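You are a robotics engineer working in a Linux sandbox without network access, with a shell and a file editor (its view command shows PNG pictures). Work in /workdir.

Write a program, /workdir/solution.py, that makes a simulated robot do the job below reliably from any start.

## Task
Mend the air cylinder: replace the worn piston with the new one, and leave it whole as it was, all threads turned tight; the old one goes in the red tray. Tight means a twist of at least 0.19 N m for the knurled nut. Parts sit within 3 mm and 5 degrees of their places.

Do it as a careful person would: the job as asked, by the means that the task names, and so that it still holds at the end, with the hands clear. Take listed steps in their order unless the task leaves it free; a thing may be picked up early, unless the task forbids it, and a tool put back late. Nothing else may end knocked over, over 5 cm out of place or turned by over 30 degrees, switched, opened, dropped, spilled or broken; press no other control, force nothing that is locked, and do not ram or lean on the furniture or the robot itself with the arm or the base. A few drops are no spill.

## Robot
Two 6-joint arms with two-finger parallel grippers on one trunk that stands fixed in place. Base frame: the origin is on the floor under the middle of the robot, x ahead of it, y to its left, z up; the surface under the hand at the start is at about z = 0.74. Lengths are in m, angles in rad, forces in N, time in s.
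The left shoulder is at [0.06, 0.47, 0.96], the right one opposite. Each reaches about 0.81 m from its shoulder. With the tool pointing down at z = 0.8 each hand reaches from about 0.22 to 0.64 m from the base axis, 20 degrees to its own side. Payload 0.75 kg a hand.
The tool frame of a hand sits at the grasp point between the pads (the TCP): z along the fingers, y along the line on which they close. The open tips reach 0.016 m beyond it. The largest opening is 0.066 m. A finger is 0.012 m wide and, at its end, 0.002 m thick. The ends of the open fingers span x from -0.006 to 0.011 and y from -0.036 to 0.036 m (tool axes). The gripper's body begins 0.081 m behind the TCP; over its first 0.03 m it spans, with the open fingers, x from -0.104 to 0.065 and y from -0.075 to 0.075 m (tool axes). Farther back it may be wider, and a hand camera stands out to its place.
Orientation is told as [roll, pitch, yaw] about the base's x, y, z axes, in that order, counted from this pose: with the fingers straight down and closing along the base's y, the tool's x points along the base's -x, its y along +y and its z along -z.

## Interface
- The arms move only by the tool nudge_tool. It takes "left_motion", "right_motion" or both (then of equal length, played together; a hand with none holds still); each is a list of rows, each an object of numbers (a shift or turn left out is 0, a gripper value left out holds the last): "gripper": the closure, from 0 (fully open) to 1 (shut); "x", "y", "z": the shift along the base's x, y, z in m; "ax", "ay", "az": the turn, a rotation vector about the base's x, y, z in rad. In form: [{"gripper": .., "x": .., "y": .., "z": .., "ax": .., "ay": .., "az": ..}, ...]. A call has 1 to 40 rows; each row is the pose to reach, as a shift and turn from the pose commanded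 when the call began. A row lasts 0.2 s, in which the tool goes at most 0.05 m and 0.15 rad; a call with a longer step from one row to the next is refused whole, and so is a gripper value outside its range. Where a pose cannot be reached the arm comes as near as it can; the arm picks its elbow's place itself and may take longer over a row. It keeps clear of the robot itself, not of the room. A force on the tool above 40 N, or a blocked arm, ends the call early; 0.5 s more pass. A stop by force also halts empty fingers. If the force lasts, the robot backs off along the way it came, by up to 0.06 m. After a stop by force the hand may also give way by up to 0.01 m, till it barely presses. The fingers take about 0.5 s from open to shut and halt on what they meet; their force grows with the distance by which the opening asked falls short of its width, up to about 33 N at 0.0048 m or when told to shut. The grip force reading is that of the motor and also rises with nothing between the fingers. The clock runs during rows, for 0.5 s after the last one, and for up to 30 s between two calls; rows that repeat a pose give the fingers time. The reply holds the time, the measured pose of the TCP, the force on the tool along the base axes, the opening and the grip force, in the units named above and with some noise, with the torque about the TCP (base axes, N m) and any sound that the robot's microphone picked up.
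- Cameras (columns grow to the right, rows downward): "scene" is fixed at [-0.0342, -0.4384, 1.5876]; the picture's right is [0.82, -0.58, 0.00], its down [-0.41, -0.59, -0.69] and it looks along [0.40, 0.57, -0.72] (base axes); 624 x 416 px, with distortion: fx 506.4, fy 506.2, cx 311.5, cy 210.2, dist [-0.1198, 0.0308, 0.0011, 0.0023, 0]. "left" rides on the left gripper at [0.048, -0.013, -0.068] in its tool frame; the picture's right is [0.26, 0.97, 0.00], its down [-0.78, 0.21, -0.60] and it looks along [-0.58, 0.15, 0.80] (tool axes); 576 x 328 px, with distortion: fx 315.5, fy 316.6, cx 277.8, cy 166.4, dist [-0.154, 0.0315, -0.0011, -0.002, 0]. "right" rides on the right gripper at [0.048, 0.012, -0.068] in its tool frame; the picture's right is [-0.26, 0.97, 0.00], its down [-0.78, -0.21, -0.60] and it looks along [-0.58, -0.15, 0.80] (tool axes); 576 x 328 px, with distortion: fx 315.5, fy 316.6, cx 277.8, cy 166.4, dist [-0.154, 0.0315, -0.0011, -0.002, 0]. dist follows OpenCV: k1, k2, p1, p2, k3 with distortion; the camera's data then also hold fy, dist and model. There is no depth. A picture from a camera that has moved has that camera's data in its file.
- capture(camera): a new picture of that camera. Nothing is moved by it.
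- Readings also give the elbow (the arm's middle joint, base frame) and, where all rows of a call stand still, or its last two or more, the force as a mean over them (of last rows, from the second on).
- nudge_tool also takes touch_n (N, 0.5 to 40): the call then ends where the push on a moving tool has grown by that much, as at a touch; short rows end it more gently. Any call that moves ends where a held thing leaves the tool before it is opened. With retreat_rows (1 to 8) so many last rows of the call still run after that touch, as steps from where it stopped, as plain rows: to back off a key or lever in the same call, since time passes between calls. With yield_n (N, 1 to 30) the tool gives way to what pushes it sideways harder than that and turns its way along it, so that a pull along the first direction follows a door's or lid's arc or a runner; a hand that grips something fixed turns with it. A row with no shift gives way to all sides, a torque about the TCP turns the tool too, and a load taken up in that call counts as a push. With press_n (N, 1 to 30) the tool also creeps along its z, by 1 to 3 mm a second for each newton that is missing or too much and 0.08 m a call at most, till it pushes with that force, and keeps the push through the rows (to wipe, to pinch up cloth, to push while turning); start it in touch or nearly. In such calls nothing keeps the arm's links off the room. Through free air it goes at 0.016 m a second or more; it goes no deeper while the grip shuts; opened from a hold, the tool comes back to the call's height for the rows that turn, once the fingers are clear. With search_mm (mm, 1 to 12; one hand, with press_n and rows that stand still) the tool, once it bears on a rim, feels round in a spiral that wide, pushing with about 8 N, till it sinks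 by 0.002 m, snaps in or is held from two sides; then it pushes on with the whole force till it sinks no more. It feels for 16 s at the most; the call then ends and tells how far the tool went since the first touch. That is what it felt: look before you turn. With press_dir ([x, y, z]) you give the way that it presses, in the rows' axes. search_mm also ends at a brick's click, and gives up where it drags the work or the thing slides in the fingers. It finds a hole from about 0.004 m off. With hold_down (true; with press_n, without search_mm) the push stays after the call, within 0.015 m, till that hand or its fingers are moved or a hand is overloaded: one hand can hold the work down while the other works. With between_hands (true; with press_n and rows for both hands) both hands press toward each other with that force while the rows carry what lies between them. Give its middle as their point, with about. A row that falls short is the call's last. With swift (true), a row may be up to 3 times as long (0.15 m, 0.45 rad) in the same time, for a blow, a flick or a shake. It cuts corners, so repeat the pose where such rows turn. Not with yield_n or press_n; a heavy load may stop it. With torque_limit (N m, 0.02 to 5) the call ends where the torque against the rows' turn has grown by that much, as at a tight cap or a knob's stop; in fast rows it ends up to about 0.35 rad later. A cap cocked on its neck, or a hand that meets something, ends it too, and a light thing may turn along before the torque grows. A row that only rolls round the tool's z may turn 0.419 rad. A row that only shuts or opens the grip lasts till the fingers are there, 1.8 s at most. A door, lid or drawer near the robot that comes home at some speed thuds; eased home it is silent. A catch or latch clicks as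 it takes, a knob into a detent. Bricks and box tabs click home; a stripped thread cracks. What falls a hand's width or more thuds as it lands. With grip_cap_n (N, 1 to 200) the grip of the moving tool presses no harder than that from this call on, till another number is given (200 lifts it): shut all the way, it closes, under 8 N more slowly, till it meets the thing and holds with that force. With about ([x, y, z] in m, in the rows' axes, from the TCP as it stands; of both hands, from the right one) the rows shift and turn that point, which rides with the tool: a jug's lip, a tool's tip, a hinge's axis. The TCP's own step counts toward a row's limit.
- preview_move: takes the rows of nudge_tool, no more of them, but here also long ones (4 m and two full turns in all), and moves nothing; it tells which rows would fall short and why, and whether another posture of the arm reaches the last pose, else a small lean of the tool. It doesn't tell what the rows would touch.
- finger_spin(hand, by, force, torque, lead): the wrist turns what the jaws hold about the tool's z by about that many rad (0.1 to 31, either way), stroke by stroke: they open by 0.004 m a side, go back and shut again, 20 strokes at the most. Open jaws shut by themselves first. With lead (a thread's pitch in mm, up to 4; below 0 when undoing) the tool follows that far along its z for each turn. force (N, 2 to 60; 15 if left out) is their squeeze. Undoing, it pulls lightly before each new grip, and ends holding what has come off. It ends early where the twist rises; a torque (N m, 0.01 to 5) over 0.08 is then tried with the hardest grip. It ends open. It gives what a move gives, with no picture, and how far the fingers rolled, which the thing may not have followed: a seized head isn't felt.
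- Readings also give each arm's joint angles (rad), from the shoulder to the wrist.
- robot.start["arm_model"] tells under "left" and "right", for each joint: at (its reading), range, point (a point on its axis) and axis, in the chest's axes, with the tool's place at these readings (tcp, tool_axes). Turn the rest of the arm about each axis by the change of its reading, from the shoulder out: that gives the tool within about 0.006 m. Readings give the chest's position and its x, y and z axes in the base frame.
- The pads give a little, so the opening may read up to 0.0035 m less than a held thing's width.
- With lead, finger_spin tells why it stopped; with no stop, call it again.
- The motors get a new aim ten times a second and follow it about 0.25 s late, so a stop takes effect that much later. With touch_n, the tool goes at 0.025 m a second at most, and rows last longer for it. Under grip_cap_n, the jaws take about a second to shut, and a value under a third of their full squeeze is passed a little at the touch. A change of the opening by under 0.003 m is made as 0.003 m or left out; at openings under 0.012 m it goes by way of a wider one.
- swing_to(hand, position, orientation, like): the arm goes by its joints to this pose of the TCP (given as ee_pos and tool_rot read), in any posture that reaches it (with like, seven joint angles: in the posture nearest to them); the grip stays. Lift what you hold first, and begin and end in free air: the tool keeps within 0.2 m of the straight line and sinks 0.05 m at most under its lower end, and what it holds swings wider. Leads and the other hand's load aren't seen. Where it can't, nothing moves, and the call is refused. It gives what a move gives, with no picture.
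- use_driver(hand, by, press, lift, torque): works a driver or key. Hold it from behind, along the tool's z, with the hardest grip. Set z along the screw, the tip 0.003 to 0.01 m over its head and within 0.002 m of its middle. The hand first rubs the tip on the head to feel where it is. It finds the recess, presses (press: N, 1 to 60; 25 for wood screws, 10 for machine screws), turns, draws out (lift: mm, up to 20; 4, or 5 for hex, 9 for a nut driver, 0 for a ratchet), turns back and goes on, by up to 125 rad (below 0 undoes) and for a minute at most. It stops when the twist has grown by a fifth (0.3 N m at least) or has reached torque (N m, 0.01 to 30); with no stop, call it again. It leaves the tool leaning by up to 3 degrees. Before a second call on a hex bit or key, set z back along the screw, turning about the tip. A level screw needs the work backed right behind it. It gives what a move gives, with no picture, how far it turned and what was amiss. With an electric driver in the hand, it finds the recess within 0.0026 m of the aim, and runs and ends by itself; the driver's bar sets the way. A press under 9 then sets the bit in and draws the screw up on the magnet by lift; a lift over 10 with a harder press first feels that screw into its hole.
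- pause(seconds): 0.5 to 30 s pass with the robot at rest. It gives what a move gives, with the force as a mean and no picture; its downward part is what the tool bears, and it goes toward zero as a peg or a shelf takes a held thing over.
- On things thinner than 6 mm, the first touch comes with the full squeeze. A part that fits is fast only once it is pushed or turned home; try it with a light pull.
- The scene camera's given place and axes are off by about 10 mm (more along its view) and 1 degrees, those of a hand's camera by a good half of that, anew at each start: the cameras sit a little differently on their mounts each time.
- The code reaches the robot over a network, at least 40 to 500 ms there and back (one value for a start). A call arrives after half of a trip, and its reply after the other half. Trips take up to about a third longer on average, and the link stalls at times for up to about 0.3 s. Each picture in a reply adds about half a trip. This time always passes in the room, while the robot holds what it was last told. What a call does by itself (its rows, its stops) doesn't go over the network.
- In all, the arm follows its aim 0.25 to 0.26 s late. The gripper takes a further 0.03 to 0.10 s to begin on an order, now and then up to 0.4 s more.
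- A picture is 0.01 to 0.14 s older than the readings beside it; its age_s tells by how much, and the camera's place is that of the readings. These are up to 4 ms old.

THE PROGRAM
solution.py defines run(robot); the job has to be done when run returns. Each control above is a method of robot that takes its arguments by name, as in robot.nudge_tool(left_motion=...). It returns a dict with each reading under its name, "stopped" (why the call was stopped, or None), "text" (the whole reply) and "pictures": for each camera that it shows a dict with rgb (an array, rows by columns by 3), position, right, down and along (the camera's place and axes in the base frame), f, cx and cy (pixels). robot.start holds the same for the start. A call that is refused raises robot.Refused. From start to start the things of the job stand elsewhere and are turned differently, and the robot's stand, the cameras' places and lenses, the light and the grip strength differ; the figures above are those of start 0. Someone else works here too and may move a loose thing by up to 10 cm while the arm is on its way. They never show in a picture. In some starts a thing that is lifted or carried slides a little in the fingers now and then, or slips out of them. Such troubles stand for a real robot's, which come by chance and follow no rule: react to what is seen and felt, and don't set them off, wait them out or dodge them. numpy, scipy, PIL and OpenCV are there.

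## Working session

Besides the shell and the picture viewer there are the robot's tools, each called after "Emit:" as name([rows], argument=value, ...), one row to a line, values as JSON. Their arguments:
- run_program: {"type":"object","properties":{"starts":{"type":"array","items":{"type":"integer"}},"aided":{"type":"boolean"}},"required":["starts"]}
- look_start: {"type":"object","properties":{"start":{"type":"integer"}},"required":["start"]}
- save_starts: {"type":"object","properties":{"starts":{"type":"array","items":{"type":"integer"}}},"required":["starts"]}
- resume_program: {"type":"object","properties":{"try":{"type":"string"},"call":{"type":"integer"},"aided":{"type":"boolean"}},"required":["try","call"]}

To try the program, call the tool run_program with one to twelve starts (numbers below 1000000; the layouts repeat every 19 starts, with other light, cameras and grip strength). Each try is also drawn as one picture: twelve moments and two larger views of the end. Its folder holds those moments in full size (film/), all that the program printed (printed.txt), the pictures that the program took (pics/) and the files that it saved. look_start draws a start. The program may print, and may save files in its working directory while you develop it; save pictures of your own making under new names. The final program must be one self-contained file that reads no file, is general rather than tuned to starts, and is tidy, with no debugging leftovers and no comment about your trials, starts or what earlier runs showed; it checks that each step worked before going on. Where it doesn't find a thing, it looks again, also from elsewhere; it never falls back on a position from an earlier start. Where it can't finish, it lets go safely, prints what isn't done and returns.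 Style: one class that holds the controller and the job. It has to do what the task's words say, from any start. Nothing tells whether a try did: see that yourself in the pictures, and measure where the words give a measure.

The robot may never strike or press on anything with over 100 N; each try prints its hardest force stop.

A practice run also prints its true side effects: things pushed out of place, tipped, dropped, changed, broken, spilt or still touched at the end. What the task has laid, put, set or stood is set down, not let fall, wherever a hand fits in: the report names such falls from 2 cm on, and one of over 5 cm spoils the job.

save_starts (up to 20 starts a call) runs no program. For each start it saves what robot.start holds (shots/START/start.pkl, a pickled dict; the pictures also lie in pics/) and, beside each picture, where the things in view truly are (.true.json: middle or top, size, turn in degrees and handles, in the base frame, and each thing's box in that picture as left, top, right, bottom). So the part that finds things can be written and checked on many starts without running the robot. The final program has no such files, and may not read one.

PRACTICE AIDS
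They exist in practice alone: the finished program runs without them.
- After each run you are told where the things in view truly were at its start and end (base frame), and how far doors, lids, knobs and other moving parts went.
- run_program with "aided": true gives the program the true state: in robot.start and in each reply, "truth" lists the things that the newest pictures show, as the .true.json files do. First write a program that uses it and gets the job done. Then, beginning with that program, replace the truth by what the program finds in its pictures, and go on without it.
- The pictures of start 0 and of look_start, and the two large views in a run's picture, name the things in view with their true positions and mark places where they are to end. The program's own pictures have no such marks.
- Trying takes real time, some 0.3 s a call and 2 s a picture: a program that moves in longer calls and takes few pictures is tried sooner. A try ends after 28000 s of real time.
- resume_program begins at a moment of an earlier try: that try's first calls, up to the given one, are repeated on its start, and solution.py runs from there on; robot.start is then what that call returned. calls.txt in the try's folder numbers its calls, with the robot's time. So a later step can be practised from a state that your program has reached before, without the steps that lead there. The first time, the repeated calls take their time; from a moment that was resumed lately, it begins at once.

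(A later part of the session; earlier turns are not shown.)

```bash
cd /workdir && awk '/^ *#45[0-9] |#45[0-9] t=/{f=1} f' runs/034_start116/dev.log | cut -c1-230 | head -120
```

```text
  #450 sight right False 0.98 50 -0.3 0.0 -0.1 -0.7 -0.1 0.7
 #450 near nut [(0.92, 57), (0.92, 57), (0.92, 57), (0.34, 21), (0.34, 21)] [38.2 37.4  0.5] err [ 0.2 -0.6  0. ] tilt 0.2/0
 #450 located nut right lean 0.00 [38.5 37.4  0.6]
 #454 near nut [(0.87, 53), (0.34, 25), (0.41, 36), (0.38, 32), (0.32, 25), (0.56, 36), (0.43, 29), (0.37, 30), (0.45, 30), (0.28, 25), (0.0, 0), (0.0, 0), (0.0, 0)] [ 67.  120.7 -98.2] err [ 1.  -2.3 -0.7] tilt 0.1/0
 #454 located nut right lean 0.00 home
  #457 r rise 0.030 pos -1.3 -1.1 28.4 | tilt 0.00 q7 -0.47 | lag 0 4 -22 0 14 -1 | F -1.6 -1.6 -0.3 Mz 0.0 | open 0.0235 32.6
  #458 grip nut 0.70 43 13 contact [ 1.5 -0.1  4.4] axis [ 0.002 -0.004] at [ 66.2 121.3 -68.7] err [ 2.3 -1.8  0.8] tilt 0.3/1 F [-1.6, -1.6, -0.3]
!! #459 t=1111.8 nudge_tool | stopped in row 6 (right hand): the held thing left the tool; the commanded pose is now the measured one
!! RECOVER the nut slipped out of the fingers | persist attempt run_on travel cross rise rise move follow follow send
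 #465 near nut [(0.4, 26), (0.31, 28), (0.3, 25), (0.36, 30), (0.33, 28), (0.28, 19), (0.39, 28), (0.36, 29), (0.36, 24), (0.3, 28), (0.0, 0), (0.0, 0), (0.0, 0)] None NONE err [-18.    6.8  -3.5] tilt 0.0/90
 #465 scan right nut [] [ 86.8 112.2 -98. ] err [ 3.8 -0.8 -3.5] tilt 0.0/90
 #467 near nut [(0.4, 25), (0.39, 31), (0.46, 39), (0.26, 21), (0.73, 57), (0.49, 38), (0.42, 27), (0.37, 24), (0.4, 28), (0.34, 30), (0.0, 0), (0.0, 0), (0.0, 0)] [ 76.8 116.  -85.6] err [ 1.4 -0.9  0.4] tilt 90.0/90
 #472 near nut [(0.29, 21), (0.79, 49), (0.57, 47), (0.33, 26), (0.44, 27), (0.44, 30), (0.32, 29), (0.38, 30), (0.55, 32), (0.19, 21), (0.0, 0), (0.0, 0), (0.0, 0)] [ 78.1 117.1 -83.8] err [2.6 0.1 2.3] tilt 89.9/90
 #472 located nut right lean 0.00 [ 76.8 116.  -85.6]
  #475 r rise 0.032 pos -0.1 0.0 26.3 | tilt 0.75 q7 -2.37 | lag 0 -18 12 0 -2 3 | F 4.0 2.1 -1.6 Mz 0.01 | open 0.0238 32.7
  #476 grip nut 0.71 41 13 contact [-0.4 -0.1 15.8] axis [0.768 0.005] at [ 77.4 117.1 -58.4] err [ 1.9 -0.9  0.7] tilt 89.2/90 F [4.0, 2.1, -1.6]
 #478 set_down nut [ 96.8  52.2 -98. ] clear 27.2
  #483 grip nut 0.72 42 13 contact [-0.1 -0.1 15.2] axis [ 0.793 -0.003] at [100.2  48.4 -60.4] err [ 2.3 -1.9  0.7] tilt 17.2/15 F [0.4, 1.4, 0.2]
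  #484 r release z=0.8 tip 0.30 pos 477.1 -127.3 766.4 | tilt 0.62 q7 1.13 | lag 2 13 -10 3 3 5 | F -3.2 -1.7 0.8 Mz -0.02 | open 0.0238 32.9
 #491 near nut [(0.87, 54), (0.35, 27), (0.36, 31), (0.4, 30), (0.43, 37), (0.0, 0), (0.42, 28), (0.54, 34), (0.35, 27), (0.36, 33), (0.0, 0), (0.0, 0), (0.0, 0)] [100.2  49.  -97.8] err [ 1.1 -2.  -0.3] tilt 0.2/0
 #491 located nut right lean 0.00 home
  #494 r rise 0.030 pos 0.1 0.4 29.6 | tilt 0.35 q7 -2.08 | lag -1 -3 -2 1 3 4 | F 3.2 2.9 -0.5 Mz 0.06 | open 0.0235 33.0
  #495 grip nut 0.68 46 13 contact [2.  0.1 5.1] axis [-0.377 -0.002] at [102.   48.7 -66.2] err [ 2.7 -2.1  2.3] tilt 2.4/0 F [3.2, 2.9, -0.5]
 #497 set_down nut [ 96.8  52.2 -98. ] clear 27.8
  #499 grip nut 0.75 49 7 contact [3.  0.1 7.9] axis [-0.368 -0.006] at [ 97.   51.1 -69.5] err [ 3.1 -1.9  2. ] tilt 0.5/2 F [2.8, 3.2, -0.2]
  #500 r release z=1.9 tip 0.00 pos 471.7 -119.4 761.9 | tilt 0.38 q7 -2.22 | lag 1 4 12 0 -9 -4 | F -0.5 -1.4 3.0 Mz 0.01 | open 0.0233 32.9
 #504 near nut [(0.81, 50), (0.39, 31), (0.4, 35), (0.37, 27), (0.43, 36), (0.19, 16), (0.41, 29), (0.59, 36), (0.32, 24), (0.32, 29), (0.0, 0), (0.0, 0), (0.0, 0)] [ 98.3  54.4 -96.5] err [ 2.3 -0.6  1. ] tilt 0.0/0
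 #504 located nut right lean 0.00 home
  #507 r rise 0.030 pos 1.4 1.3 28.9 | tilt 0.34 q7 -2.29 | lag 0 -10 11 0 2 3 | F 3.6 3.1 -1.0 Mz 0.02 | open 0.0236 32.8
  #508 grip nut 0.67 45 13 contact [ 2.8 -0.   6.2] axis [-0.349 -0.005] at [100.7  56.4 -63.4] err [ 2.6 -1.6  2.1] tilt 0.8/1 F [3.6, 3.1, -1.0]
 #510 set_down nut [ 96.8  52.2 -98. ] clear 27.9
  #512 grip nut 0.76 51 7 contact [2.9 0.  6. ] axis [-0.362 -0.01 ] at [ 98.4  52.5 -61.8] err [ 2.3 -2.4  0.7] tilt 1.0/0 F [-2.0, -2.2, -0.5]
  #513 r release z=1.7 tip 0.00 pos 471.3 -117.8 759.9 | tilt 0.37 q7 -2.23 | lag -1 -2 22 -2 -13 -3 | F -1.7 -2.1 -0.5 Mz -0.03 | open 0.0236 33.0
 #517 near nut [(0.94, 60), (0.39, 32), (0.45, 40), (0.33, 25), (0.41, 36), (0.0, 0), (0.45, 30), (0.57, 36), (0.29, 23), (0.36, 33), (0.0, 0), (0.0, 0), (0.0, 0)] [ 97.5  54.8 -97.1] err [ 1.5 -1.2  0.4] tilt 0.3/0
 #517 located nut right lean 0.00 home
  #520 r rise 0.030 pos -0.3 -0.3 28.6 | tilt 0.35 q7 -2.06 | lag 0 -5 -3 -2 2 5 | F 1.1 0.4 -0.5 Mz -0.01 | open 0.0235 32.7
  #521 grip nut 0.70 44 13 contact [5.5 0.2 6. ] axis [-0.376  0.01 ] at [ 98.3  53.6 -67.7] err [ 2.1 -2.3  1.7] tilt 1.9/0 F [1.1, 0.4, -0.5]
 #523 set_down nut [ 96.8  52.2 -98. ] clear 27.9
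  #525 grip nut 0.78 51 7 contact [5.5 0.  6.1] axis [-0.369  0.001] at [ 97.3  52.9 -62.2] err [ 2.4 -1.1  2.3] tilt 0.3/2 F [2.4, 0.6, -0.6]
  #526 r release z=1.6 tip 0.00 pos 468.2 -118.9 760.8 | tilt 0.38 q7 -2.23 | lag 2 6 6 -4 -8 -4 | F 1.3 0.5 7.6 Mz 0.01 | open 0.0235 33.4
 #530 near nut [(0.86, 55), (0.43, 34), (0.45, 41), (0.33, 24), (0.38, 31), (0.0, 0), (0.42, 28), (0.53, 33), (0.31, 24), (0.33, 30), (0.0, 0), (0.0, 0), (0.0, 0)] [ 96.7  53.2 -97.1] err [ 1.6 -1.8  0.4] tilt 0.2/0
 #530 located nut right lean 0.00 home
  #533 r rise 0.030 pos 0.3 0.4 27.2 | tilt 0.35 q7 -2.18 | lag 0 -10 3 -1 3 3 | F 3.7 3.1 -1.7 Mz -0.01 | open 0.0235 33.0
  #534 grip nut 0.65 44 13 contact [ 2.5 -0.1  5.8] axis [-0.367 -0.008] at [ 98.3  54.1 -69.3] err [ 2.1 -1.8  2.2] tilt 1.3/0 F [3.7, 3.1, -1.7]
 #536 set_down nut [ 96.8  52.2 -98. ] clear 27.9
  #538 grip nut 0.69 46 13 contact [2.9 0.  5.1] axis [-0.372 -0.016] at [ 99.   53.7 -56.7] err [ 2.  -2.2  1.8] tilt 0.8/1 F [-4.8, -2.5, 0.5]
  #539 r release z=1.7 tip 0.01 pos 471.1 -119.4 759.1 | tilt 0.38 q7 -2.23 | lag 3 6 5 -5 -4 -4 | F 3.8 2.8 6.7 Mz 0.03 | open 0.0235 33.4
 #543 near nut [(0.92, 59), (0.35, 28), (0.34, 26), (0.38, 27), (0.32, 27), (0.28, 24), (0.52, 33), (0.59, 37), (0.32, 26), (0.35, 32), (0.0, 0), (0.0, 0), (0.0, 0)] [ 97.1  53.2 -97.1] err [ 1.1 -1.8  0.4] tilt 0.3/0
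 #543 located nut right lean 0.00 home
  #546 r rise 0.030 pos -1.1 -1.1 23.3 | tilt 0.36 q7 -2.34 | lag 0 -12 -7 1 8 4 | F 6.1 3.6 -2.0 Mz -0.01 | open 0.0235 32.7
  #547 grip nut 0.73 48 13 contact [3.5 0.  5.8] axis [-0.339 -0.   ] at [ 96.2  51.3 -73.9] err [ 2.3 -1.7  0.6] tilt 0.7/1 F [6.1, 3.6, -2.0]
 #549 set_down nut [ 96.8  52.2 -98. ] clear 27.8
  #551 grip nut 0.70 47 13 contact [4.  0.  4.6] axis [-0.372 -0.007] at [ 96.8  49.6 -70.2] err [ 2.6 -2.2  2.3] tilt 2.1/1 F [5.4, 5.1, -2.2]
  #552 r release z=5.0 tip 0.01 pos 470.8 -118.3 762.3 | tilt 0.38 q7 -2.23 | lag 1 10 10 1 -9 0 | F -4.6 -3.7 -0.6 Mz -0.03 | open 0.0235 33.3
 #556 near nut [(0.86, 54), (0.36, 28), (0.32, 24), (0.4, 29), (0.37, 32), (0.25, 22), (0.42, 29), (0.57, 36), (0.37, 27), (0.35, 33), (0.0, 0), (0.0, 0), (0.0, 0)] [ 99.2  55.2 -97. ] err [ 2.2 -0.8  0.5] tilt 0.0/0
 #556 located nut right lean 0.00 home
  #559 r rise 0.030 pos -0.7 -0.4 28.1 | tilt 0.35 q7 -2.21 | lag 0 -5 -4 1 1 1 | F 3.6 1.9 -1.1 Mz -0.03 | open 0.0235 33.0
  #560 grip nut 0.71 45 13 contact [ 3.7  0.1 10.3] axis [-0.371 -0.013] at [ 99.8  55.6 -68.1] err [ 2.6 -2.3  1.4] tilt 1.8/0 F [3.6, 1.9, -1.1]
 #562 set_down nut [ 96.8  52.2 -98. ] clear 27.8
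  #564 grip nut 0.73 46 13 contact [ 3.8  0.2 10.2] axis [-0.372 -0.019] at [ 96.9  51.2 -63.6] err [ 2.  -2.6  1.9] tilt 1.3/2 F [0.1, 0.5, -0.9]
  #565 r release z=1.8 tip 0.02 pos 470.4 -120.3 764.3 | tilt 0.38 q7 -2.22 | lag 2 11 -4 -3 -5 -4 | F -0.7 -1.9 3.2 Mz -0.04 | open 0.0235 33.2
 #571 near nut [(0.85, 61), (0.36, 31), (0.35, 22), (0.39, 34), (0.43, 38), (0.0, 0), (0.46, 28), (0.42, 27), (0.38, 34), (0.41, 33), (0.0, 0), (0.0, 0), (0.0, 0)] [ 96.2  52.2 -96.6] err [ 2.2 -1.8  0.9] tilt 0.4/0
 #571 located nut right lean 0.00 home
  #577 r rise 0.030 pos -0.2 0.1 27.7 | tilt 0.35 q7 -2.17 | lag 0 -4 -7 -1 8 3 | F 3.4 2.2 -1.9 Mz 0.01 | open 0.0233 32.8
  #578 grip nut 0.68 44 13 contact [2.6 0.  6.7] axis [-0.372 -0.004] at [ 96.9  52.2 -67.6] err [ 2.7 -2.6  1.9] tilt 1.8/0 F [3.4, 2.2, -1.9]
 #580 set_down nut [ 96.8  52.2 -98. ] clear 27.8
  #582 grip nut 0.71 46 13 contact [2.5 0.  6.9] axis [-0.366 -0.006] at [ 96.4  52.8 -64.2] err [ 2.4 -2.2  1.3] tilt 0.4/2 F [-0.6, -1.0, -1.1]
  #583 r release z=1.5 tip 0.00 pos 471.7 -118.3 760.4 | tilt 0.37 q7 -2.22 | lag 0 2 15 -3 -8 -5 | F 0.0 1.0 3.6 Mz -0.02 | open 0.0233 33.5
 #587 near nut [(0.89, 56), (0.45, 36), (0.45, 38), (0.38, 28), (0.34, 26), (0.0, 0), (0.38, 25), (0.59, 36), (0.34, 25), (0.36, 31), (0.0, 0), (0.0, 0), (0.0, 0)] [ 97.6  55.1 -97.4] err [ 1.6 -0.9  0.1] tilt 0.2/0
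 #587 located nut right lean 0.00 home
  #590 r rise 0.030 pos 0.5 0.7 29.9 | tilt 0.35 q7 -2.23 | lag 0 2 -10 0 11 3 | F 3.5 2.9 -0.9 Mz 0.0 | open 0.0233 33.1
  #591 grip nut 0.64 42 13 contact [1.6 0.  5.7] axis [-0.36  -0.004] at [ 98.8  55.9 -66.4] err [ 2.6 -2.1  1.1] tilt 1.3/1 F [3.5, 2.9, -0.9]
 #593 set_down nut [ 96.8  52.2 -98. ] clear 27.8
  #595 grip nut 0.71 47 13 contact [1.7 0.  5.3] axis [-0.376 -0.005] at [ 97.   53.  -64.8] err [ 2.9 -1.9  1.7] tilt 1.1/1 F [3.0, 3.0, -2.3]
  #596 r release z=4.8 tip 0.01 pos 472.6 -118.1 761.9 | tilt 0.38 q7 -2.23 | lag -1 5 21 1 -15 -2 | F -4.5 -2.2 0.2 Mz 0.0 | open 0.0233 33.4
 #600 near nut [(0.92, 57), (0.43, 35), (0.41, 37), (0.35, 26), (0.37, 31), (0.0, 0), (0.42, 28), (0.44, 32), (0.28, 23), (0.38, 34), (0.0, 0), (0.0, 0), (0.0, 0)] [ 97.9  55.  -97.4] err [ 1.9 -1.9  0.1] tilt 0.3/0
 #600 located nut right lean 0.00 home
  #603 r rise 0.030 pos 0.0 0.0 26.2 | tilt 0.35 q7 -2.21 | lag 0 -12 4 1 2 1 | F 4.7 3.4 -2.4 Mz 0.01 | open 0.0233 32.7
  #604 grip nut 0.71 45 13 contact [3.6 0.1 9.2] axis [-0.34  -0.007] at [ 98.9  55.8 -70.6] err [ 1.9 -2.1  1.9] tilt 0.5/0 F [4.7, 3.4, -2.4]
 #606 set_down nut [ 96.8  52.2 -98. ] clear 27.8
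  #608 grip nut 0.75 47 13 contact [4.  0.2 8.4] axis [-0.369 -0.012] at [ 97.5  51.5 -64.6] err [ 2.3 -2.3  1.9] tilt 1.9/0 F [2.4, 2.3, -0.4]
  #609 r release z=1.8 tip 0.00 pos 471.1 -118.7 762.6 | tilt 0.38 q7 -2.23 | lag 2 11 -4 -6 4 0 | F 4.0 2.1 6.0 Mz 0.0 | open 0.0233 33.4
 #613 near nut [(0.84, 53), (0.45, 35), (0.38, 30), (0.44, 32), (0.34, 28), (0.28, 24), (0.34, 22), (0.6, 37), (0.37, 27), (0.36, 33), (0.0, 0), (0.0, 0), (0.0, 0)] [ 97.4  54.5 -97.7] err [ 1.4 -0.5 -0.2] tilt 0.1/0
 #613 located nut right lean 0.00 home
  #616 r rise 0.030 pos -0.3 0.1 30.4 | tilt 0.35 q7 -2.23 | lag 0 4 -13 -1 8 2 | F 3.3 1.6 -0.3 Mz 0.05 | open 0.0235 32.9
  #617 grip nut 0.69 46 13 contact [2.8 0.  6. ] axis [-0.339  0.001] at [ 96.9  53.6 -66.2] err [ 2.  -1.5  1.3] tilt 0.4/0 F [3.3, 1.6, -0.3]
 #619 set_down nut [ 96.8  52.2 -98. ] clear 27.9
  #621 grip nut 0.65 43 13 contact [3.2 0.1 5.2] axis [-0.371 -0.001] at [ 96.4  51.7 -63. ] err [ 2.2 -2.3  1.5] tilt 1.8/0 F [-1.8, -2.3, -0.1]
  #622 r release z=3.1 tip 0.01 pos 471.0 -117.6 760.7 | tilt 0.37 q7 -2.23 | lag -2 8 10 3 -4 -3 | F -5.1 -2.7 -0.4 Mz 0.0 | open 0.0235 32.8
!! RECOVER the nut slipped out of the fingers | run g fit_nuts fit bring persist
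END 630 1452.5
```

```bash
cd /workdir && awk '/^ *#19[0-9] /{f=1} f' runs/034_start130/dev.log | cut -c1-230 | head -60; sed -n 80,140p dev/hooks.py
```

```text
  #192 l stroke -2.9 h=6.9 pos -0.8 0.8 24.6 | tilt 0.03 q7 -2.89 | lag 0 -6 6 1 -8 -14 | F -3.8 5.9 -5.2 Mz -0.02 | open 0.0232 33.2
  #196 l stroke -2.9 h=7.5 pos -0.5 0.7 26.7 | tilt 0.04 q7 -2.90 | lag 0 11 -12 -1 5 -5 | F 0.1 -0.6 -1.1 Mz 0.04 | open 0.0232 33.0
  #197 l rise 0.015 pos -0.1 0.2 16.4 | tilt 0.04 q7 -2.90 | lag 0 4 3 0 -5 2 | F 1.5 -1.7 -0.4 Mz 0.01 | open 0.0232 33.4
  #199 grip nut 0.59 36 13 contact [-0.3 -0.1  4.5] axis [-0.028 -0.017] at [ 36.4 106.5  34.9] err [-0.8  1.   0.4] tilt 3.5/4 F [1.1, -2.3, -1.6]
 #201 set_down nut [-43.2 245.4 -98. ] clear 34.3
  #206 grip nut 0.73 45 13 contact [-0.3 -0.1  4.5] axis [-0.013 -0.019] at [-42.  244.2 -61.9] err [-0.2  0.2  0.6] tilt 1.3/0 F [0.3, 0.8, 0.8]
!! #207 t=491.5 nudge_tool | stopped in row 8 (left hand): the force on the tool passed its limit at 40 N (the readings are from after the stop); the commanded pose is now the measured one
!! RECOVER the left arm was held up | persist attempt put_aside set_down set_down move follow follow
  #209 l rise 0.020 pos -0.2 -0.2 18.4 | tilt 0.08 q7 0.04 | lag 0 -7 0 -2 1 1 | F 1.2 -0.3 -1.4 Mz 0.0 | open 0.0232 33.1
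  #210 grip nut 0.68 42 13 contact [-0.3 -0.1  4.6] axis [-0.012 -0.019] at [-30.4 235.9 -42.8] err [0.1 0.2 0.6] tilt 3.8/3 F [1.2, -0.3, -1.4]
 #212 set_down nut [-43.2 245.4 -98. ] clear 34.2
  #214 grip nut 0.69 43 13 contact [-0.3 -0.   4.7] axis [-0.012 -0.026] at [-43.6 247.8 -61.7] err [-0.7  0.7 -0.2] tilt 1.5/1 F [-1.0, 1.0, -0.6]
!! #215 t=500.5 nudge_tool | stopped in row 8 (left hand): the force on the tool passed its limit at 41 N (the readings are from after the stop); the commanded pose is now the measured one
  #218 l release z=34.6 tip 0.10 pos 407.5 238.7 791.4 | tilt 0.11 q7 0.07 | lag 2 21 3 -6 -3 -19 | F -4.0 4.0 11.4 Mz -0.26 | open 0.0231 33.1
 #222 near nut [(0.22, 21), (0.4, 30), (0.0, 0), (0.2, 24), (0.35, 26), (0.39, 26), (0.27, 26), (0.33, 24), (0.43, 28), (0.0, 0), (0.0, 0), (0.0, 0), (0.0, 0)] None NONE err [-24.9  25.4  35.8] tilt 5.8/180
 #222 scan left nut [] [ -0.7 210.4 -98. ] err [-0.7  2.4  0.5] tilt 0.0/180
 #226 near nut [(0.45, 28), (0.39, 35), (0.29, 24), (0.46, 40), (0.34, 28), (0.42, 30), (0.58, 36), (0.36, 28), (0.43, 31), (0.65, 53), (0.0, 0), (0.0, 0), (0.0, 0)] [ -0.6 208.1 -80.9] err [-0.6  0.1  0.6] tilt 179.9/180
 #231 near nut [(0.41, 25), (0.29, 23), (0.32, 29), (0.25, 19), (0.37, 32), (0.34, 25), (0.41, 28), (0.35, 24), (0.34, 24), (0.47, 38), (0.0, 0), (0.0, 0), (0.0, 0)] None NONE err [-0.6  0.1  0.6] tilt 179.9/180
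 #231 scan left nut [] [ -0.7 210.4 -98. ] err [-0.7  2.4  0.5] tilt 0.0/180
 #236 near nut [(0.47, 29), (0.49, 44), (0.32, 26), (0.46, 40), (0.35, 29), (0.4, 25), (0.53, 33), (0.41, 29), (0.43, 32), (0.65, 53), (0.0, 0), (0.0, 0), (0.0, 0)] [  0.1 207.9 -80.9] err [ 0.1 -0.1  0.6] tilt 179.9/180
 #240 near nut [(0.5, 35), (0.48, 37), (0.5, 43), (0.38, 24), (0.33, 25), (0.42, 35), (0.41, 29), (0.66, 39), (0.48, 30), (0.68, 52), (0.0, 0), (0.0, 0), (0.0, 0)] [ -0.6 208.4 -80.9] err [-0.6  0.4  0.6] tilt 179.9/180
 #240 located nut left lean 0.00 [  0.1 207.9 -80.9]
  #243 l rise 0.032 pos 1.5 0.2 26.2 | tilt 0.62 q7 2.13 | lag 0 -15 6 0 11 2 | F 3.1 -1.1 -2.8 Mz -0.06 | open 0.0274 33.5
  #244 grip nut 0.64 47 13 contact [ 5.7 -1.9 17.1] axis [ 0.567 -0.012] at [  1.7 207.8 -54.9] err [-1.4 -0.3 -0.4] tilt 179.2/179 F [3.1, -1.1, -2.8]
 #246 set_down nut [-43.2 255.4 -98. ] clear 33.8
  #251 grip nut 0.61 46 13 contact [ 6.3 -2.  14.5] axis [ 0.064 -0.013] at [-35.3 249.1 -35.9] err [0.3 1.1 0.5] tilt 141.1/143 F [-1.1, 1.2, 2.2]
  #252 l release z=1.5 tip 3.13 pos 397.6 256.0 762.1 | tilt 0.07 q7 -0.00 | lag -2 4 8 0 -4 -2 | F -0.2 -0.7 8.8 Mz 0.01 | open 0.0272 33.5
 #258 near nut [(0.33, 27), (0.31, 22), (0.21, 17), (0.0, 0), (0.37, 33), (0.44, 30), (0.32, 26), (0.33, 29), (0.0, 0), (0.67, 56), (0.0, 0), (0.0, 0), (0.0, 0)] [-41.6 251.6 -81.1] err [-0.6 -0.4  0.4] tilt 179.9/180
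 #258 located nut left lean 0.00 [-41.  253.1 -79.4]
!! RECOVER the fingers missed the nut | persist attempt pick
 #271 near nut [(0.0, 0), (0.0, 0), (0.0, 0), (0.0, 0), (0.0, 0), (0.0, 0), (0.0, 0), (0.0, 0), (0.0, 0), (0.0, 0), (0.0, 0), (0.0, 0), (0.0, 0)] None NONE err [1.4 0.6 0.4] tilt 179.9/180
 #271 scan left nut [] None 
 #276 scan left nut [] [-42.6 254.8 -98. ] err [0.4 3.8 0.5] tilt 0.0/180
 #279 near nut [(0.52, 32), (0.46, 40), (0.4, 30), (0.24, 20), (0.34, 30), (0.38, 27), (0.59, 36), (0.54, 34), (0.35, 26), (0.78, 64), (0.0, 0), (0.0, 0), (0.0, 0)] [-42.7 251.7 -80.5] err [0.3 0.7 1. ] tilt 179.9/180
!! RECOVER a pose is out of the left arm's reach | persist attempt locate locate travel cross move follow follow solve
 #289 near nut [(0.38, 28), (0.32, 21), (0.26, 24), (0.37, 30), (0.42, 27), (0.35, 23), (0.32, 28), (0.31, 27), (0.4, 26), (0.77, 59), (0.0, 0), (0.0, 0), (0.0, 0)] [-43.4 251.1 -81.1] err [-0.4  0.1  0.4] tilt 179.8/180
 #289 located nut left lean 0.00 [-42.7 251.7 -80.5]
!! RECOVER the fingers missed the nut | persist attempt pick
 #302 near nut [(0.0, 0), (0.0, 0), (0.0, 0), (0.0, 0), (0.0, 0), (0.0, 0), (0.0, 0), (0.0, 0), (0.0, 0), (0.0, 0), (0.0, 0), (0.0, 0), (0.0, 0)] None NONE err [-0.4  0.1  0.4] tilt 179.8/180
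 #302 scan left nut [] [-43.2 235.4 -98. ] err [ -0.2 -15.6   0.5] tilt 0.0/180
 #307 near nut [(0.5, 31), (0.4, 31), (0.48, 40), (0.43, 32), (0.46, 33), (0.5, 34), (0.37, 27), (0.52, 32), (0.55, 34), (0.63, 52), (0.0, 0), (0.0, 0), (0.0, 0)] [-43.1 251.8 -80.1] err [-0.1  0.8  1.4] tilt 179.8/180
 #312 near nut [(0.49, 30), (0.35, 29), (0.36, 31), (0.27, 23), (0.31, 23), (0.41, 28), (0.51, 35), (0.47, 29), (0.52, 32), (0.67, 55), (0.0, 0), (0.0, 0), (0.0, 0)] [-44. 252. -81.] err [-1.   1.   0.5] tilt 179.9/180
 #312 located nut left lean 0.00 [-43.1 251.8 -80.1]
!! RECOVER the fingers missed the nut | persist attempt pick
 #321 near nut [(0.46, 23), (0.27, 16), (0.0, 0), (0.0, 0), (0.26, 25), (0.41, 28), (0.4, 23), (0.43, 28), (0.28, 19), (0.25, 19), (0.0, 0), (0.0, 0), (0.0, 0)] None NONE err [-1.   1.   0.5] tilt 179.9/180
 #321 scan left nut [] [-34.9 272.1 -98. ] err [ 8.1 21.1  0.5] tilt 0.0/180
 #326 near nut [(0.44, 28), (0.33, 33), (0.35, 30), (0.28, 24), (0.32, 28), (0.36, 28), (0.58, 37), (0.45, 30), (0.34, 27), (0.62, 57), (0.0, 0), (0.0, 0), (0.0, 0)] [-34.4 271.5 -80.8] err [ 8.6 20.5  0.7] tilt 179.9/180
!! #329 t=780.7 nudge_tool | left hand out of reach, approached as far as the arm can: row 17 (row 17: the arm can't take that pose from this posture; short by 0.01 m and 0.0 rad)
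!! RECOVER the left arm was held up | persist attempt locate locate travel cross move follow follow
 #338 near nut [(0.21, 22), (0.31, 27), (0.1, 19), (0.36, 31), (0.03, 13), (0.21, 18), (0.27, 24), (0.31, 25), (0.0, 0), (0.46, 40), (0.0, 0), (0.0, 0), (0.0, 0)] None NONE err [ 8.6 20.5  0.7] tilt 179.9/180
 #338 scan left nut [] [-42.5 275.4 -98. ] err [ 0.5 24.4  0.5] tilt 0.0/180
 #343 near nut [(0.44, 30), (0.31, 36), (0.32, 25), (0.29, 25), (0.33, 29), (0.34, 25), (0.49, 30), (0.42, 30), (0.39, 29), (0.57, 53), (0.0, 0), (0.0, 0), (0.0, 0)] [-34.4 271.8 -80.7] err [ 8.6 20.8  0.8] tilt 179.9/180
 #349 near nut [(0.28, 22), (0.37, 26), (0.0, 0), (0.36, 31), (0.4, 35), (0.35, 24), (0.37, 33), (0.32, 28), (0.38, 25), (0.67, 55), (0.0, 0), (0.0, 0), (0.0, 0)] [-35.  270.8 -81. ] err [ 8.  19.8  0.5] tilt 179.8/180
 #349 located nut left lean 0.00 [-34.4 271.8 -80.7]
!! RECOVER the fingers missed the nut | persist attempt pick
 #361 near nut [(0.38, 25), (0.34, 25), (0.26, 29), (0.0, 0), (0.25, 22), (0.42, 28), (0.33, 26), (0.36, 26), (0.42, 29), (0.52, 43), (0.0, 0), (0.0, 0), (0.0, 0)] None NONE err [ 8.  19.8  0.5] tilt 179.8/180
 #361 scan left nut [] [-34.1 271.3 -98. ] err [ 8.9 20.3  0.5] tilt 0.0/180
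 #365 near nut [(0.5, 34), (0.24, 28), (0.39, 35), (0.27, 22), (0.37, 29), (0.41, 31), (0.45, 31), (0.47, 33), (0.44, 34), (0.62, 57), (0.0, 0), (0.0, 0), (0.0, 0)] [-35.4 272.1 -80.1] err [ 7.7 21.2  1.4] tilt 179.7/180
 #369 near nut [(0.38, 25), (0.3, 26), (0.29, 26), (0.37, 30), (0.35, 27), (0.34, 25), (0.38, 27), (0.41, 28), (0.42, 28), (0.48, 40), (0.0, 0), (0.0, 0), (0.0, 0)] None NONE err [ 7.7 21.2  1.4] tilt 179.7/180
 #369 scan left nut [] [-34.1 271.3 -98. ] err [ 8.9 20.3  0.5] tilt 0.0/180
    def stroke(self,h,nut,s,e,**o):
        try: super().stroke(h,nut,s,e,**o)
        finally: self.show(h,'stroke %.1f h=%.1f'%(e,self.nut_height(nut)*1e3),apply(self.cylinder,nut.seat[:3,3]))
    def rise(self,h,height,speed=0.08,**o):
        P=self.true_pose(h); super().rise(h,height,speed,**o)
        if speed<0.05: self.show(h,'rise %.3f'%height,P[:3,3])
    def twist(self,h):
        t=super().twist(h)
        if self.__dict__.get('tn')!=self.n: self.tn=self.n; self.tw.append('%.2f:%.2f/%.2f'%(self.arms[h].angles[5],t,self.reading[h+'_ft_torque'][2]))
        return t
    def tighten(self,nut,tw):
        self.tw=[]
        try: r=super().tighten(nut,tw); log(' tightened',[n is nut for n in self.nuts].index(True),tw,round(nut.gave,2)); return r
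        finally: log('   ',*self.tw)
    inrim=False
    def follow(self,h,poses,**o):
        super().follow(h,poses,**o)
        if self.inrim: p=self.arms[h].part; self.show(h,'rim %d part %s'%(len(poses),mm(p.pose[:3,3]-(self.cylinder@p.seat)[:3,3])),poses[-1][:3,3])
    def pass_rim(self,h,rim,depth,w):
        self.inrim=True; log('  pass_rim',rim,depth)
        try: super().pass_rim(h,rim,depth,w)
        finally: self.inrim=False
    def set_down(self,h,target,yaw,*a):
        p=self.arms[h].part; rest=self.placing(h,target,yaw)@self.arms[h].grip
        log(' #%d set_down'%self.n,p.name,self.rel(target),'clear',mm(gaps(apply(rest,p.outline),self.obstacles(p)).min())); super().set_down(h,target,yaw,*a)
    def release(self,h):
        p=self.arms[h].part; self.show(h,'release z=%s'%(str(mm(heights_of(p).min()-TABLE))+' tip %.2f'%np.arccos(np.clip(p.pose[2,2],-1,1)))); super().release(h)
    recs=0; maxrecs=12; maxclock=3200
    def recover(self):
        self.recs+=1
        if self.recs>self.maxrecs: log('!! ABORT',sys.exc_info()[1]); raise Abort()
        e=sys.exc_info(); log('!! RECOVER',e[1],'|',' '.join(f.name for f in traceback.extract_tb(e[2]))); super().recover()
    def steps(self):
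        def wrap_(k,name,f):
            def g():
                log('== #%d t=%s %s cpu %.0f'%(self.n,self.reading['clock'],name,time.process_time())); self.step=k; self.dump('s%d'%k); f()
            return name,g
        return [wrap_(k,n,f) for k,(n,f) in enumerate(super().steps())][self.first:self.last]
    first=0; last=99
    def dump(self,name):
        d={k:v for k,v in self.__dict__.items() if k not in('robot','reading')}
        pickle.dump(d,open(name+'.pkl','wb'))
    @classmethod
    def load(cls,robot,path):
        s=cls.__new__(cls); s.__dict__.update(pickle.load(open(path,'rb'))); s.robot=robot; s.reading=robot.start
        refresh(s)
        s.first=s.step
        return s
```

```bash
cd /workdir && grep -n 'new piston\|tray\|set_down\|located' runs/034_start130/dev.log | cut -c1-250 | head -30; ls runs/034_start130 runs/034_start130/caps | head -120 | tr '\n' ' '; cat dev/lib.py; cat dev/t5.py
```

```text
12: #61 tray [ 81.8 177.9 -98. ] 84 []
13: #61 scan left new piston [(0.89, 198)] [ -77.8  178.9 -100.2] err [ 2.3  0.7 -1.7] tilt 0.2/0
17: #64 located nut right lean 0.00 [ -23.2 -114.6  -98. ]
27: #97 set_down nut [ -13.2 -144.6  -98. ] clear 60.5
31: #107 located nut right lean 0.00 [ -12.  -144.   -98.3]
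34: #111 located nut right lean 0.00 [ -63.2 -114.6  -98. ]
44: #147 set_down nut [ -63.2 -124.6  -98. ] clear 31.0
48: #160 located nut right lean 0.00 [ -62.2 -123.2  -97.6]
51: #168 located nut left lean 0.03 [-23.2 235.4 -98. ]
61: #201 set_down nut [-43.2 245.4 -98. ] clear 34.3
64:!! RECOVER the left arm was held up | persist attempt put_aside set_down set_down move follow follow
67: #212 set_down nut [-43.2 245.4 -98. ] clear 34.2
78: #240 located nut left lean 0.00 [  0.1 207.9 -80.9]
81: #246 set_down nut [-43.2 255.4 -98. ] clear 33.8
85: #258 located nut left lean 0.00 [-41.  253.1 -79.4]
93: #289 located nut left lean 0.00 [-42.7 251.7 -80.5]
99: #312 located nut left lean 0.00 [-43.1 251.8 -80.1]
110: #349 located nut left lean 0.00 [-34.4 271.8 -80.7]
128: #401 located nut left lean 0.00 [-35.4 272.  -79.8]
131: #413 located nut left lean 0.00 [-35.6 272.4 -81.4]
135: #430 located nut left lean 0.00 [-22.7 262.1 -80.9]
139: #444 located nut left lean 0.00 [-21.9 260.4 -81. ]
runs/034_start130: calls.txt caps dev.log film film.png l107.pkl l111.pkl l160.pkl l168.pkl l240.pkl l258.pkl l289.pkl l312.pkl l349.pkl l401.pkl l413.pkl l430.pkl l444.pkl l64.pkl pics printed.txt s0.pkl s1.pkl solution.py  runs/034_start130/caps: 0011_scene.pkl 0011_scene.png 0012_left.pkl 0012_left.png 0013_right.pkl 0013_right.png 0017_left.pkl 0017_left.png 0020_left.pkl 0020_left.png 0023_left.pkl 0023_left.png 0026_left.pkl 0026_left.png 0032_right.pkl 0032_right.png 0035_right.pkl 0035_right.png 0038_right.pkl 0038_right.png 0041_right.pkl 0041_right.png 0048_left.pkl 0048_left.png 0055_right.pkl 0055_right.png 0059_scene.pkl 0059_scene.png 0060_left.pkl 0060_left.png 0061_right.pkl 0061_right.png 0064_right.pkl 0064_right.png 0095_right.pkl 0095_right.png 0096_scene.pkl 0096_scene.png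 0097_left.pkl 0097_left.png 0102_right.pkl 0102_right.png 0107_right.pkl 0107_right.png 0111_right.pkl 0111_right.png 0145_right.pkl 0145_right.png 0146_scene.pkl 0146_scene.png 0147_left.pkl 0147_left.png 0152_right.pkl 0152_right.png 0160_right.pkl 0160_right.png 0168_left.pkl 0168_left.png 0199_left.pkl 0199_left.png 0200_scene.pkl 0200_scene.png 0201_right.pkl 0201_right.png 0206_left.pkl 0206_left.png 0210_left.pkl 0210_left.png 0211_scene.pkl 0211_scene.png 0212_right.pkl 0212_right.png 0214_left.pkl 0214_left.png 0222_left.pkl 0222_left.png 0226_left.pkl 0226_left.png 0231_left.pkl 0231_left.png 0236_left.pkl 0236_left.png 0240_left.pkl 0240_left.png 0244_left.pkl 0244_left.png 0245_scene.pkl 0245_scene.png 0246_right.pkl 0246_right.png 0251_left.pkl 0251_left.png 0258_left.pkl import pickle,glob,sys,time
exec(''.join(open(f).read() for f in sorted(glob.glob('/workdir/src/*.py'))))
np.set_printoptions(precision=4,suppress=True,linewidth=220)
def mm(v): return np.round(np.asarray(v)*1e3,1)
def loadcap(run,n):
    f=glob.glob('/workdir/runs/%s/caps/%04d_*.pkl'%(run,n))[0]
    d=pickle.load(open(f,'rb')); im=cv2.imread(f[:-3]+'png')[...,::-1].astype(np.float32)
    v=Record(**d); v.image=np.ascontiguousarray(im); v.maps=None
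    v.free=np.unpackbits(d['free'])[:im.shape[0]*im.shape[1]].reshape(im.shape[:2]).copy()
    return v
def loadjob(run,k):
    s=CylinderRepair.__new__(CylinderRepair); s.__dict__.update(pickle.load(open('/workdir/runs/%s/%s.pkl'%(run,k if isinstance(k,str) else 's%d'%k),'rb')))
    refresh(s)
    return s
def overlay(view,items,name=None,sc=2):
    im=cv2.resize((255*(view.image.clip(0,255)/255.)**.75).astype(np.uint8),None,fx=sc,fy=sc,interpolation=cv2.INTER_CUBIC)
    for (shapes,pose),col in zip(items,((0,255,0),(255,0,255),(0,255,255),(255,255,0))*3):
        e=visible_edges(view,shapes,pose,[i for i in items if i[0] is not shapes])
        for p in project(view,apply(pose,e[:,:3])): cv2.circle(im,tuple(np.round((p+.5)*sc-.5).astype(int).tolist()),1,col,-1)
    if name: cv2.imwrite(name,im[...,::-1])
    return im
def grid(ims,cols,name):
    h=max(i.shape[0] for i in ims); w=max(i.shape[1] for i in ims)
    out=np.zeros((h*((len(ims)+cols-1)//cols),w*cols,3),np.uint8)
    for k,i in enumerate(ims): out[k//cols*h:k//cols*h+i.shape[0],k%cols*w:k%cols*w+i.shape[1]]=i
    cv2.imwrite(name,out[...,::-1])
def refresh(s):
    for p in s.parts:
        fresh=make_part(p.name,{'nut':NUT,'head':HEAD,'worn piston':WORN_PISTON}.get(p.name,PISTON),p.seat[:3,3])
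        vars(p).update({k:v for k,v in vars(fresh).items() if k not in('pose','seated','dropped','searches') or not hasattr(p,k)})
    s.reserved=[((HEAD if len(q)>2 else PISTON)['shapes'],p) for q,p in s.reserved]
    if s.bench.any(): s.inland=cv2.distanceTransform(cv2.fillConvexPoly(np.zeros(s.bench.shape,np.uint8),cv2.convexHull(cv2.findNonZero(cv2.morphologyEx(s.bench.astype(np.uint8),cv2.MORPH_OPEN,np.ones((9,9))))),1),cv2.DIST_L2,5)*CELL
    for a in s.arms.values(): a.setbacks=getattr(a,'setbacks',0)
    for a in s.arms.values(): a.limits[0,2]=STRAIGHT_ELBOW
exec(open('/workdir/dev/lib.py').read())
_fs=fit_standing; FITS=[]
def fit_standing(view,shapes,poses,reach,spread,others=(),pl=lambda p:1.):
    f=_fs(view,shapes,poses,reach,spread,others,pl); FITS.append((round(f.score,2),f.count,round(pl(f.place),2))); return f
def setup(run,n,k):
    s=loadjob(run,k); v=loadcap(run,n)
    for p,(pose,seated) in zip(s.parts,v.parts): p.pose,p.seated=pose,seated
    if v.camera=='scene': v.pose=s.corrections['scene']@v.pose
    return s,v
def truthof(s,v,name):
    return [(mm(np.array(t['centre'])-s.shift-s.cylinder[:3,3]).round().astype(int).tolist(),t['tilt']) for t in (v.truth or []) if t['name']==name and 'centre' in t]
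def test(run,ns,idx,name='nut',k=1):
    for n in ns:
        s,v=setup(run,n,k)
        s.shift=pickle.load(open(sorted(glob.glob('/workdir/runs/%s/l*.pkl'%run))[0],'rb'))['shift']
        p=s.parts[idx]; p.dropped=True
        t=time.time(); FITS.clear(); r=s.scan(v,p); t1=time.time()-t
        d=lambda r:None if r is None else (mm(apply(r,(0,0,.0085 if name=='nut' else .0625))-s.cylinder[:3,3]).round().astype(int).tolist(),round(np.degrees(np.arccos(r[2,2]))))
        print(run,n,v.camera,'belief',d(p.pose),'truth',[t for t in truthof(s,v,{'nut':'knurled nut'}.get(name,name)) if t[1]],'scan %.1fs'%t1,FITS,d(r))
        if v.camera!='scene' and r is not None:
            p.pose=r; t=time.time(); FITS.clear(); r=s.fit_near(v,p); print('    near %.1fs'%(time.time()-t),FITS,d(r))
if sys.argv[0].endswith('t5.py'):
    test('027_start10',[207,211,212,213,217,222,227,234,238,243,250,253,256,260,279,286,307,311,315],2)
    test('027_start15',[148,165,168,169,170,173,187],1)
```

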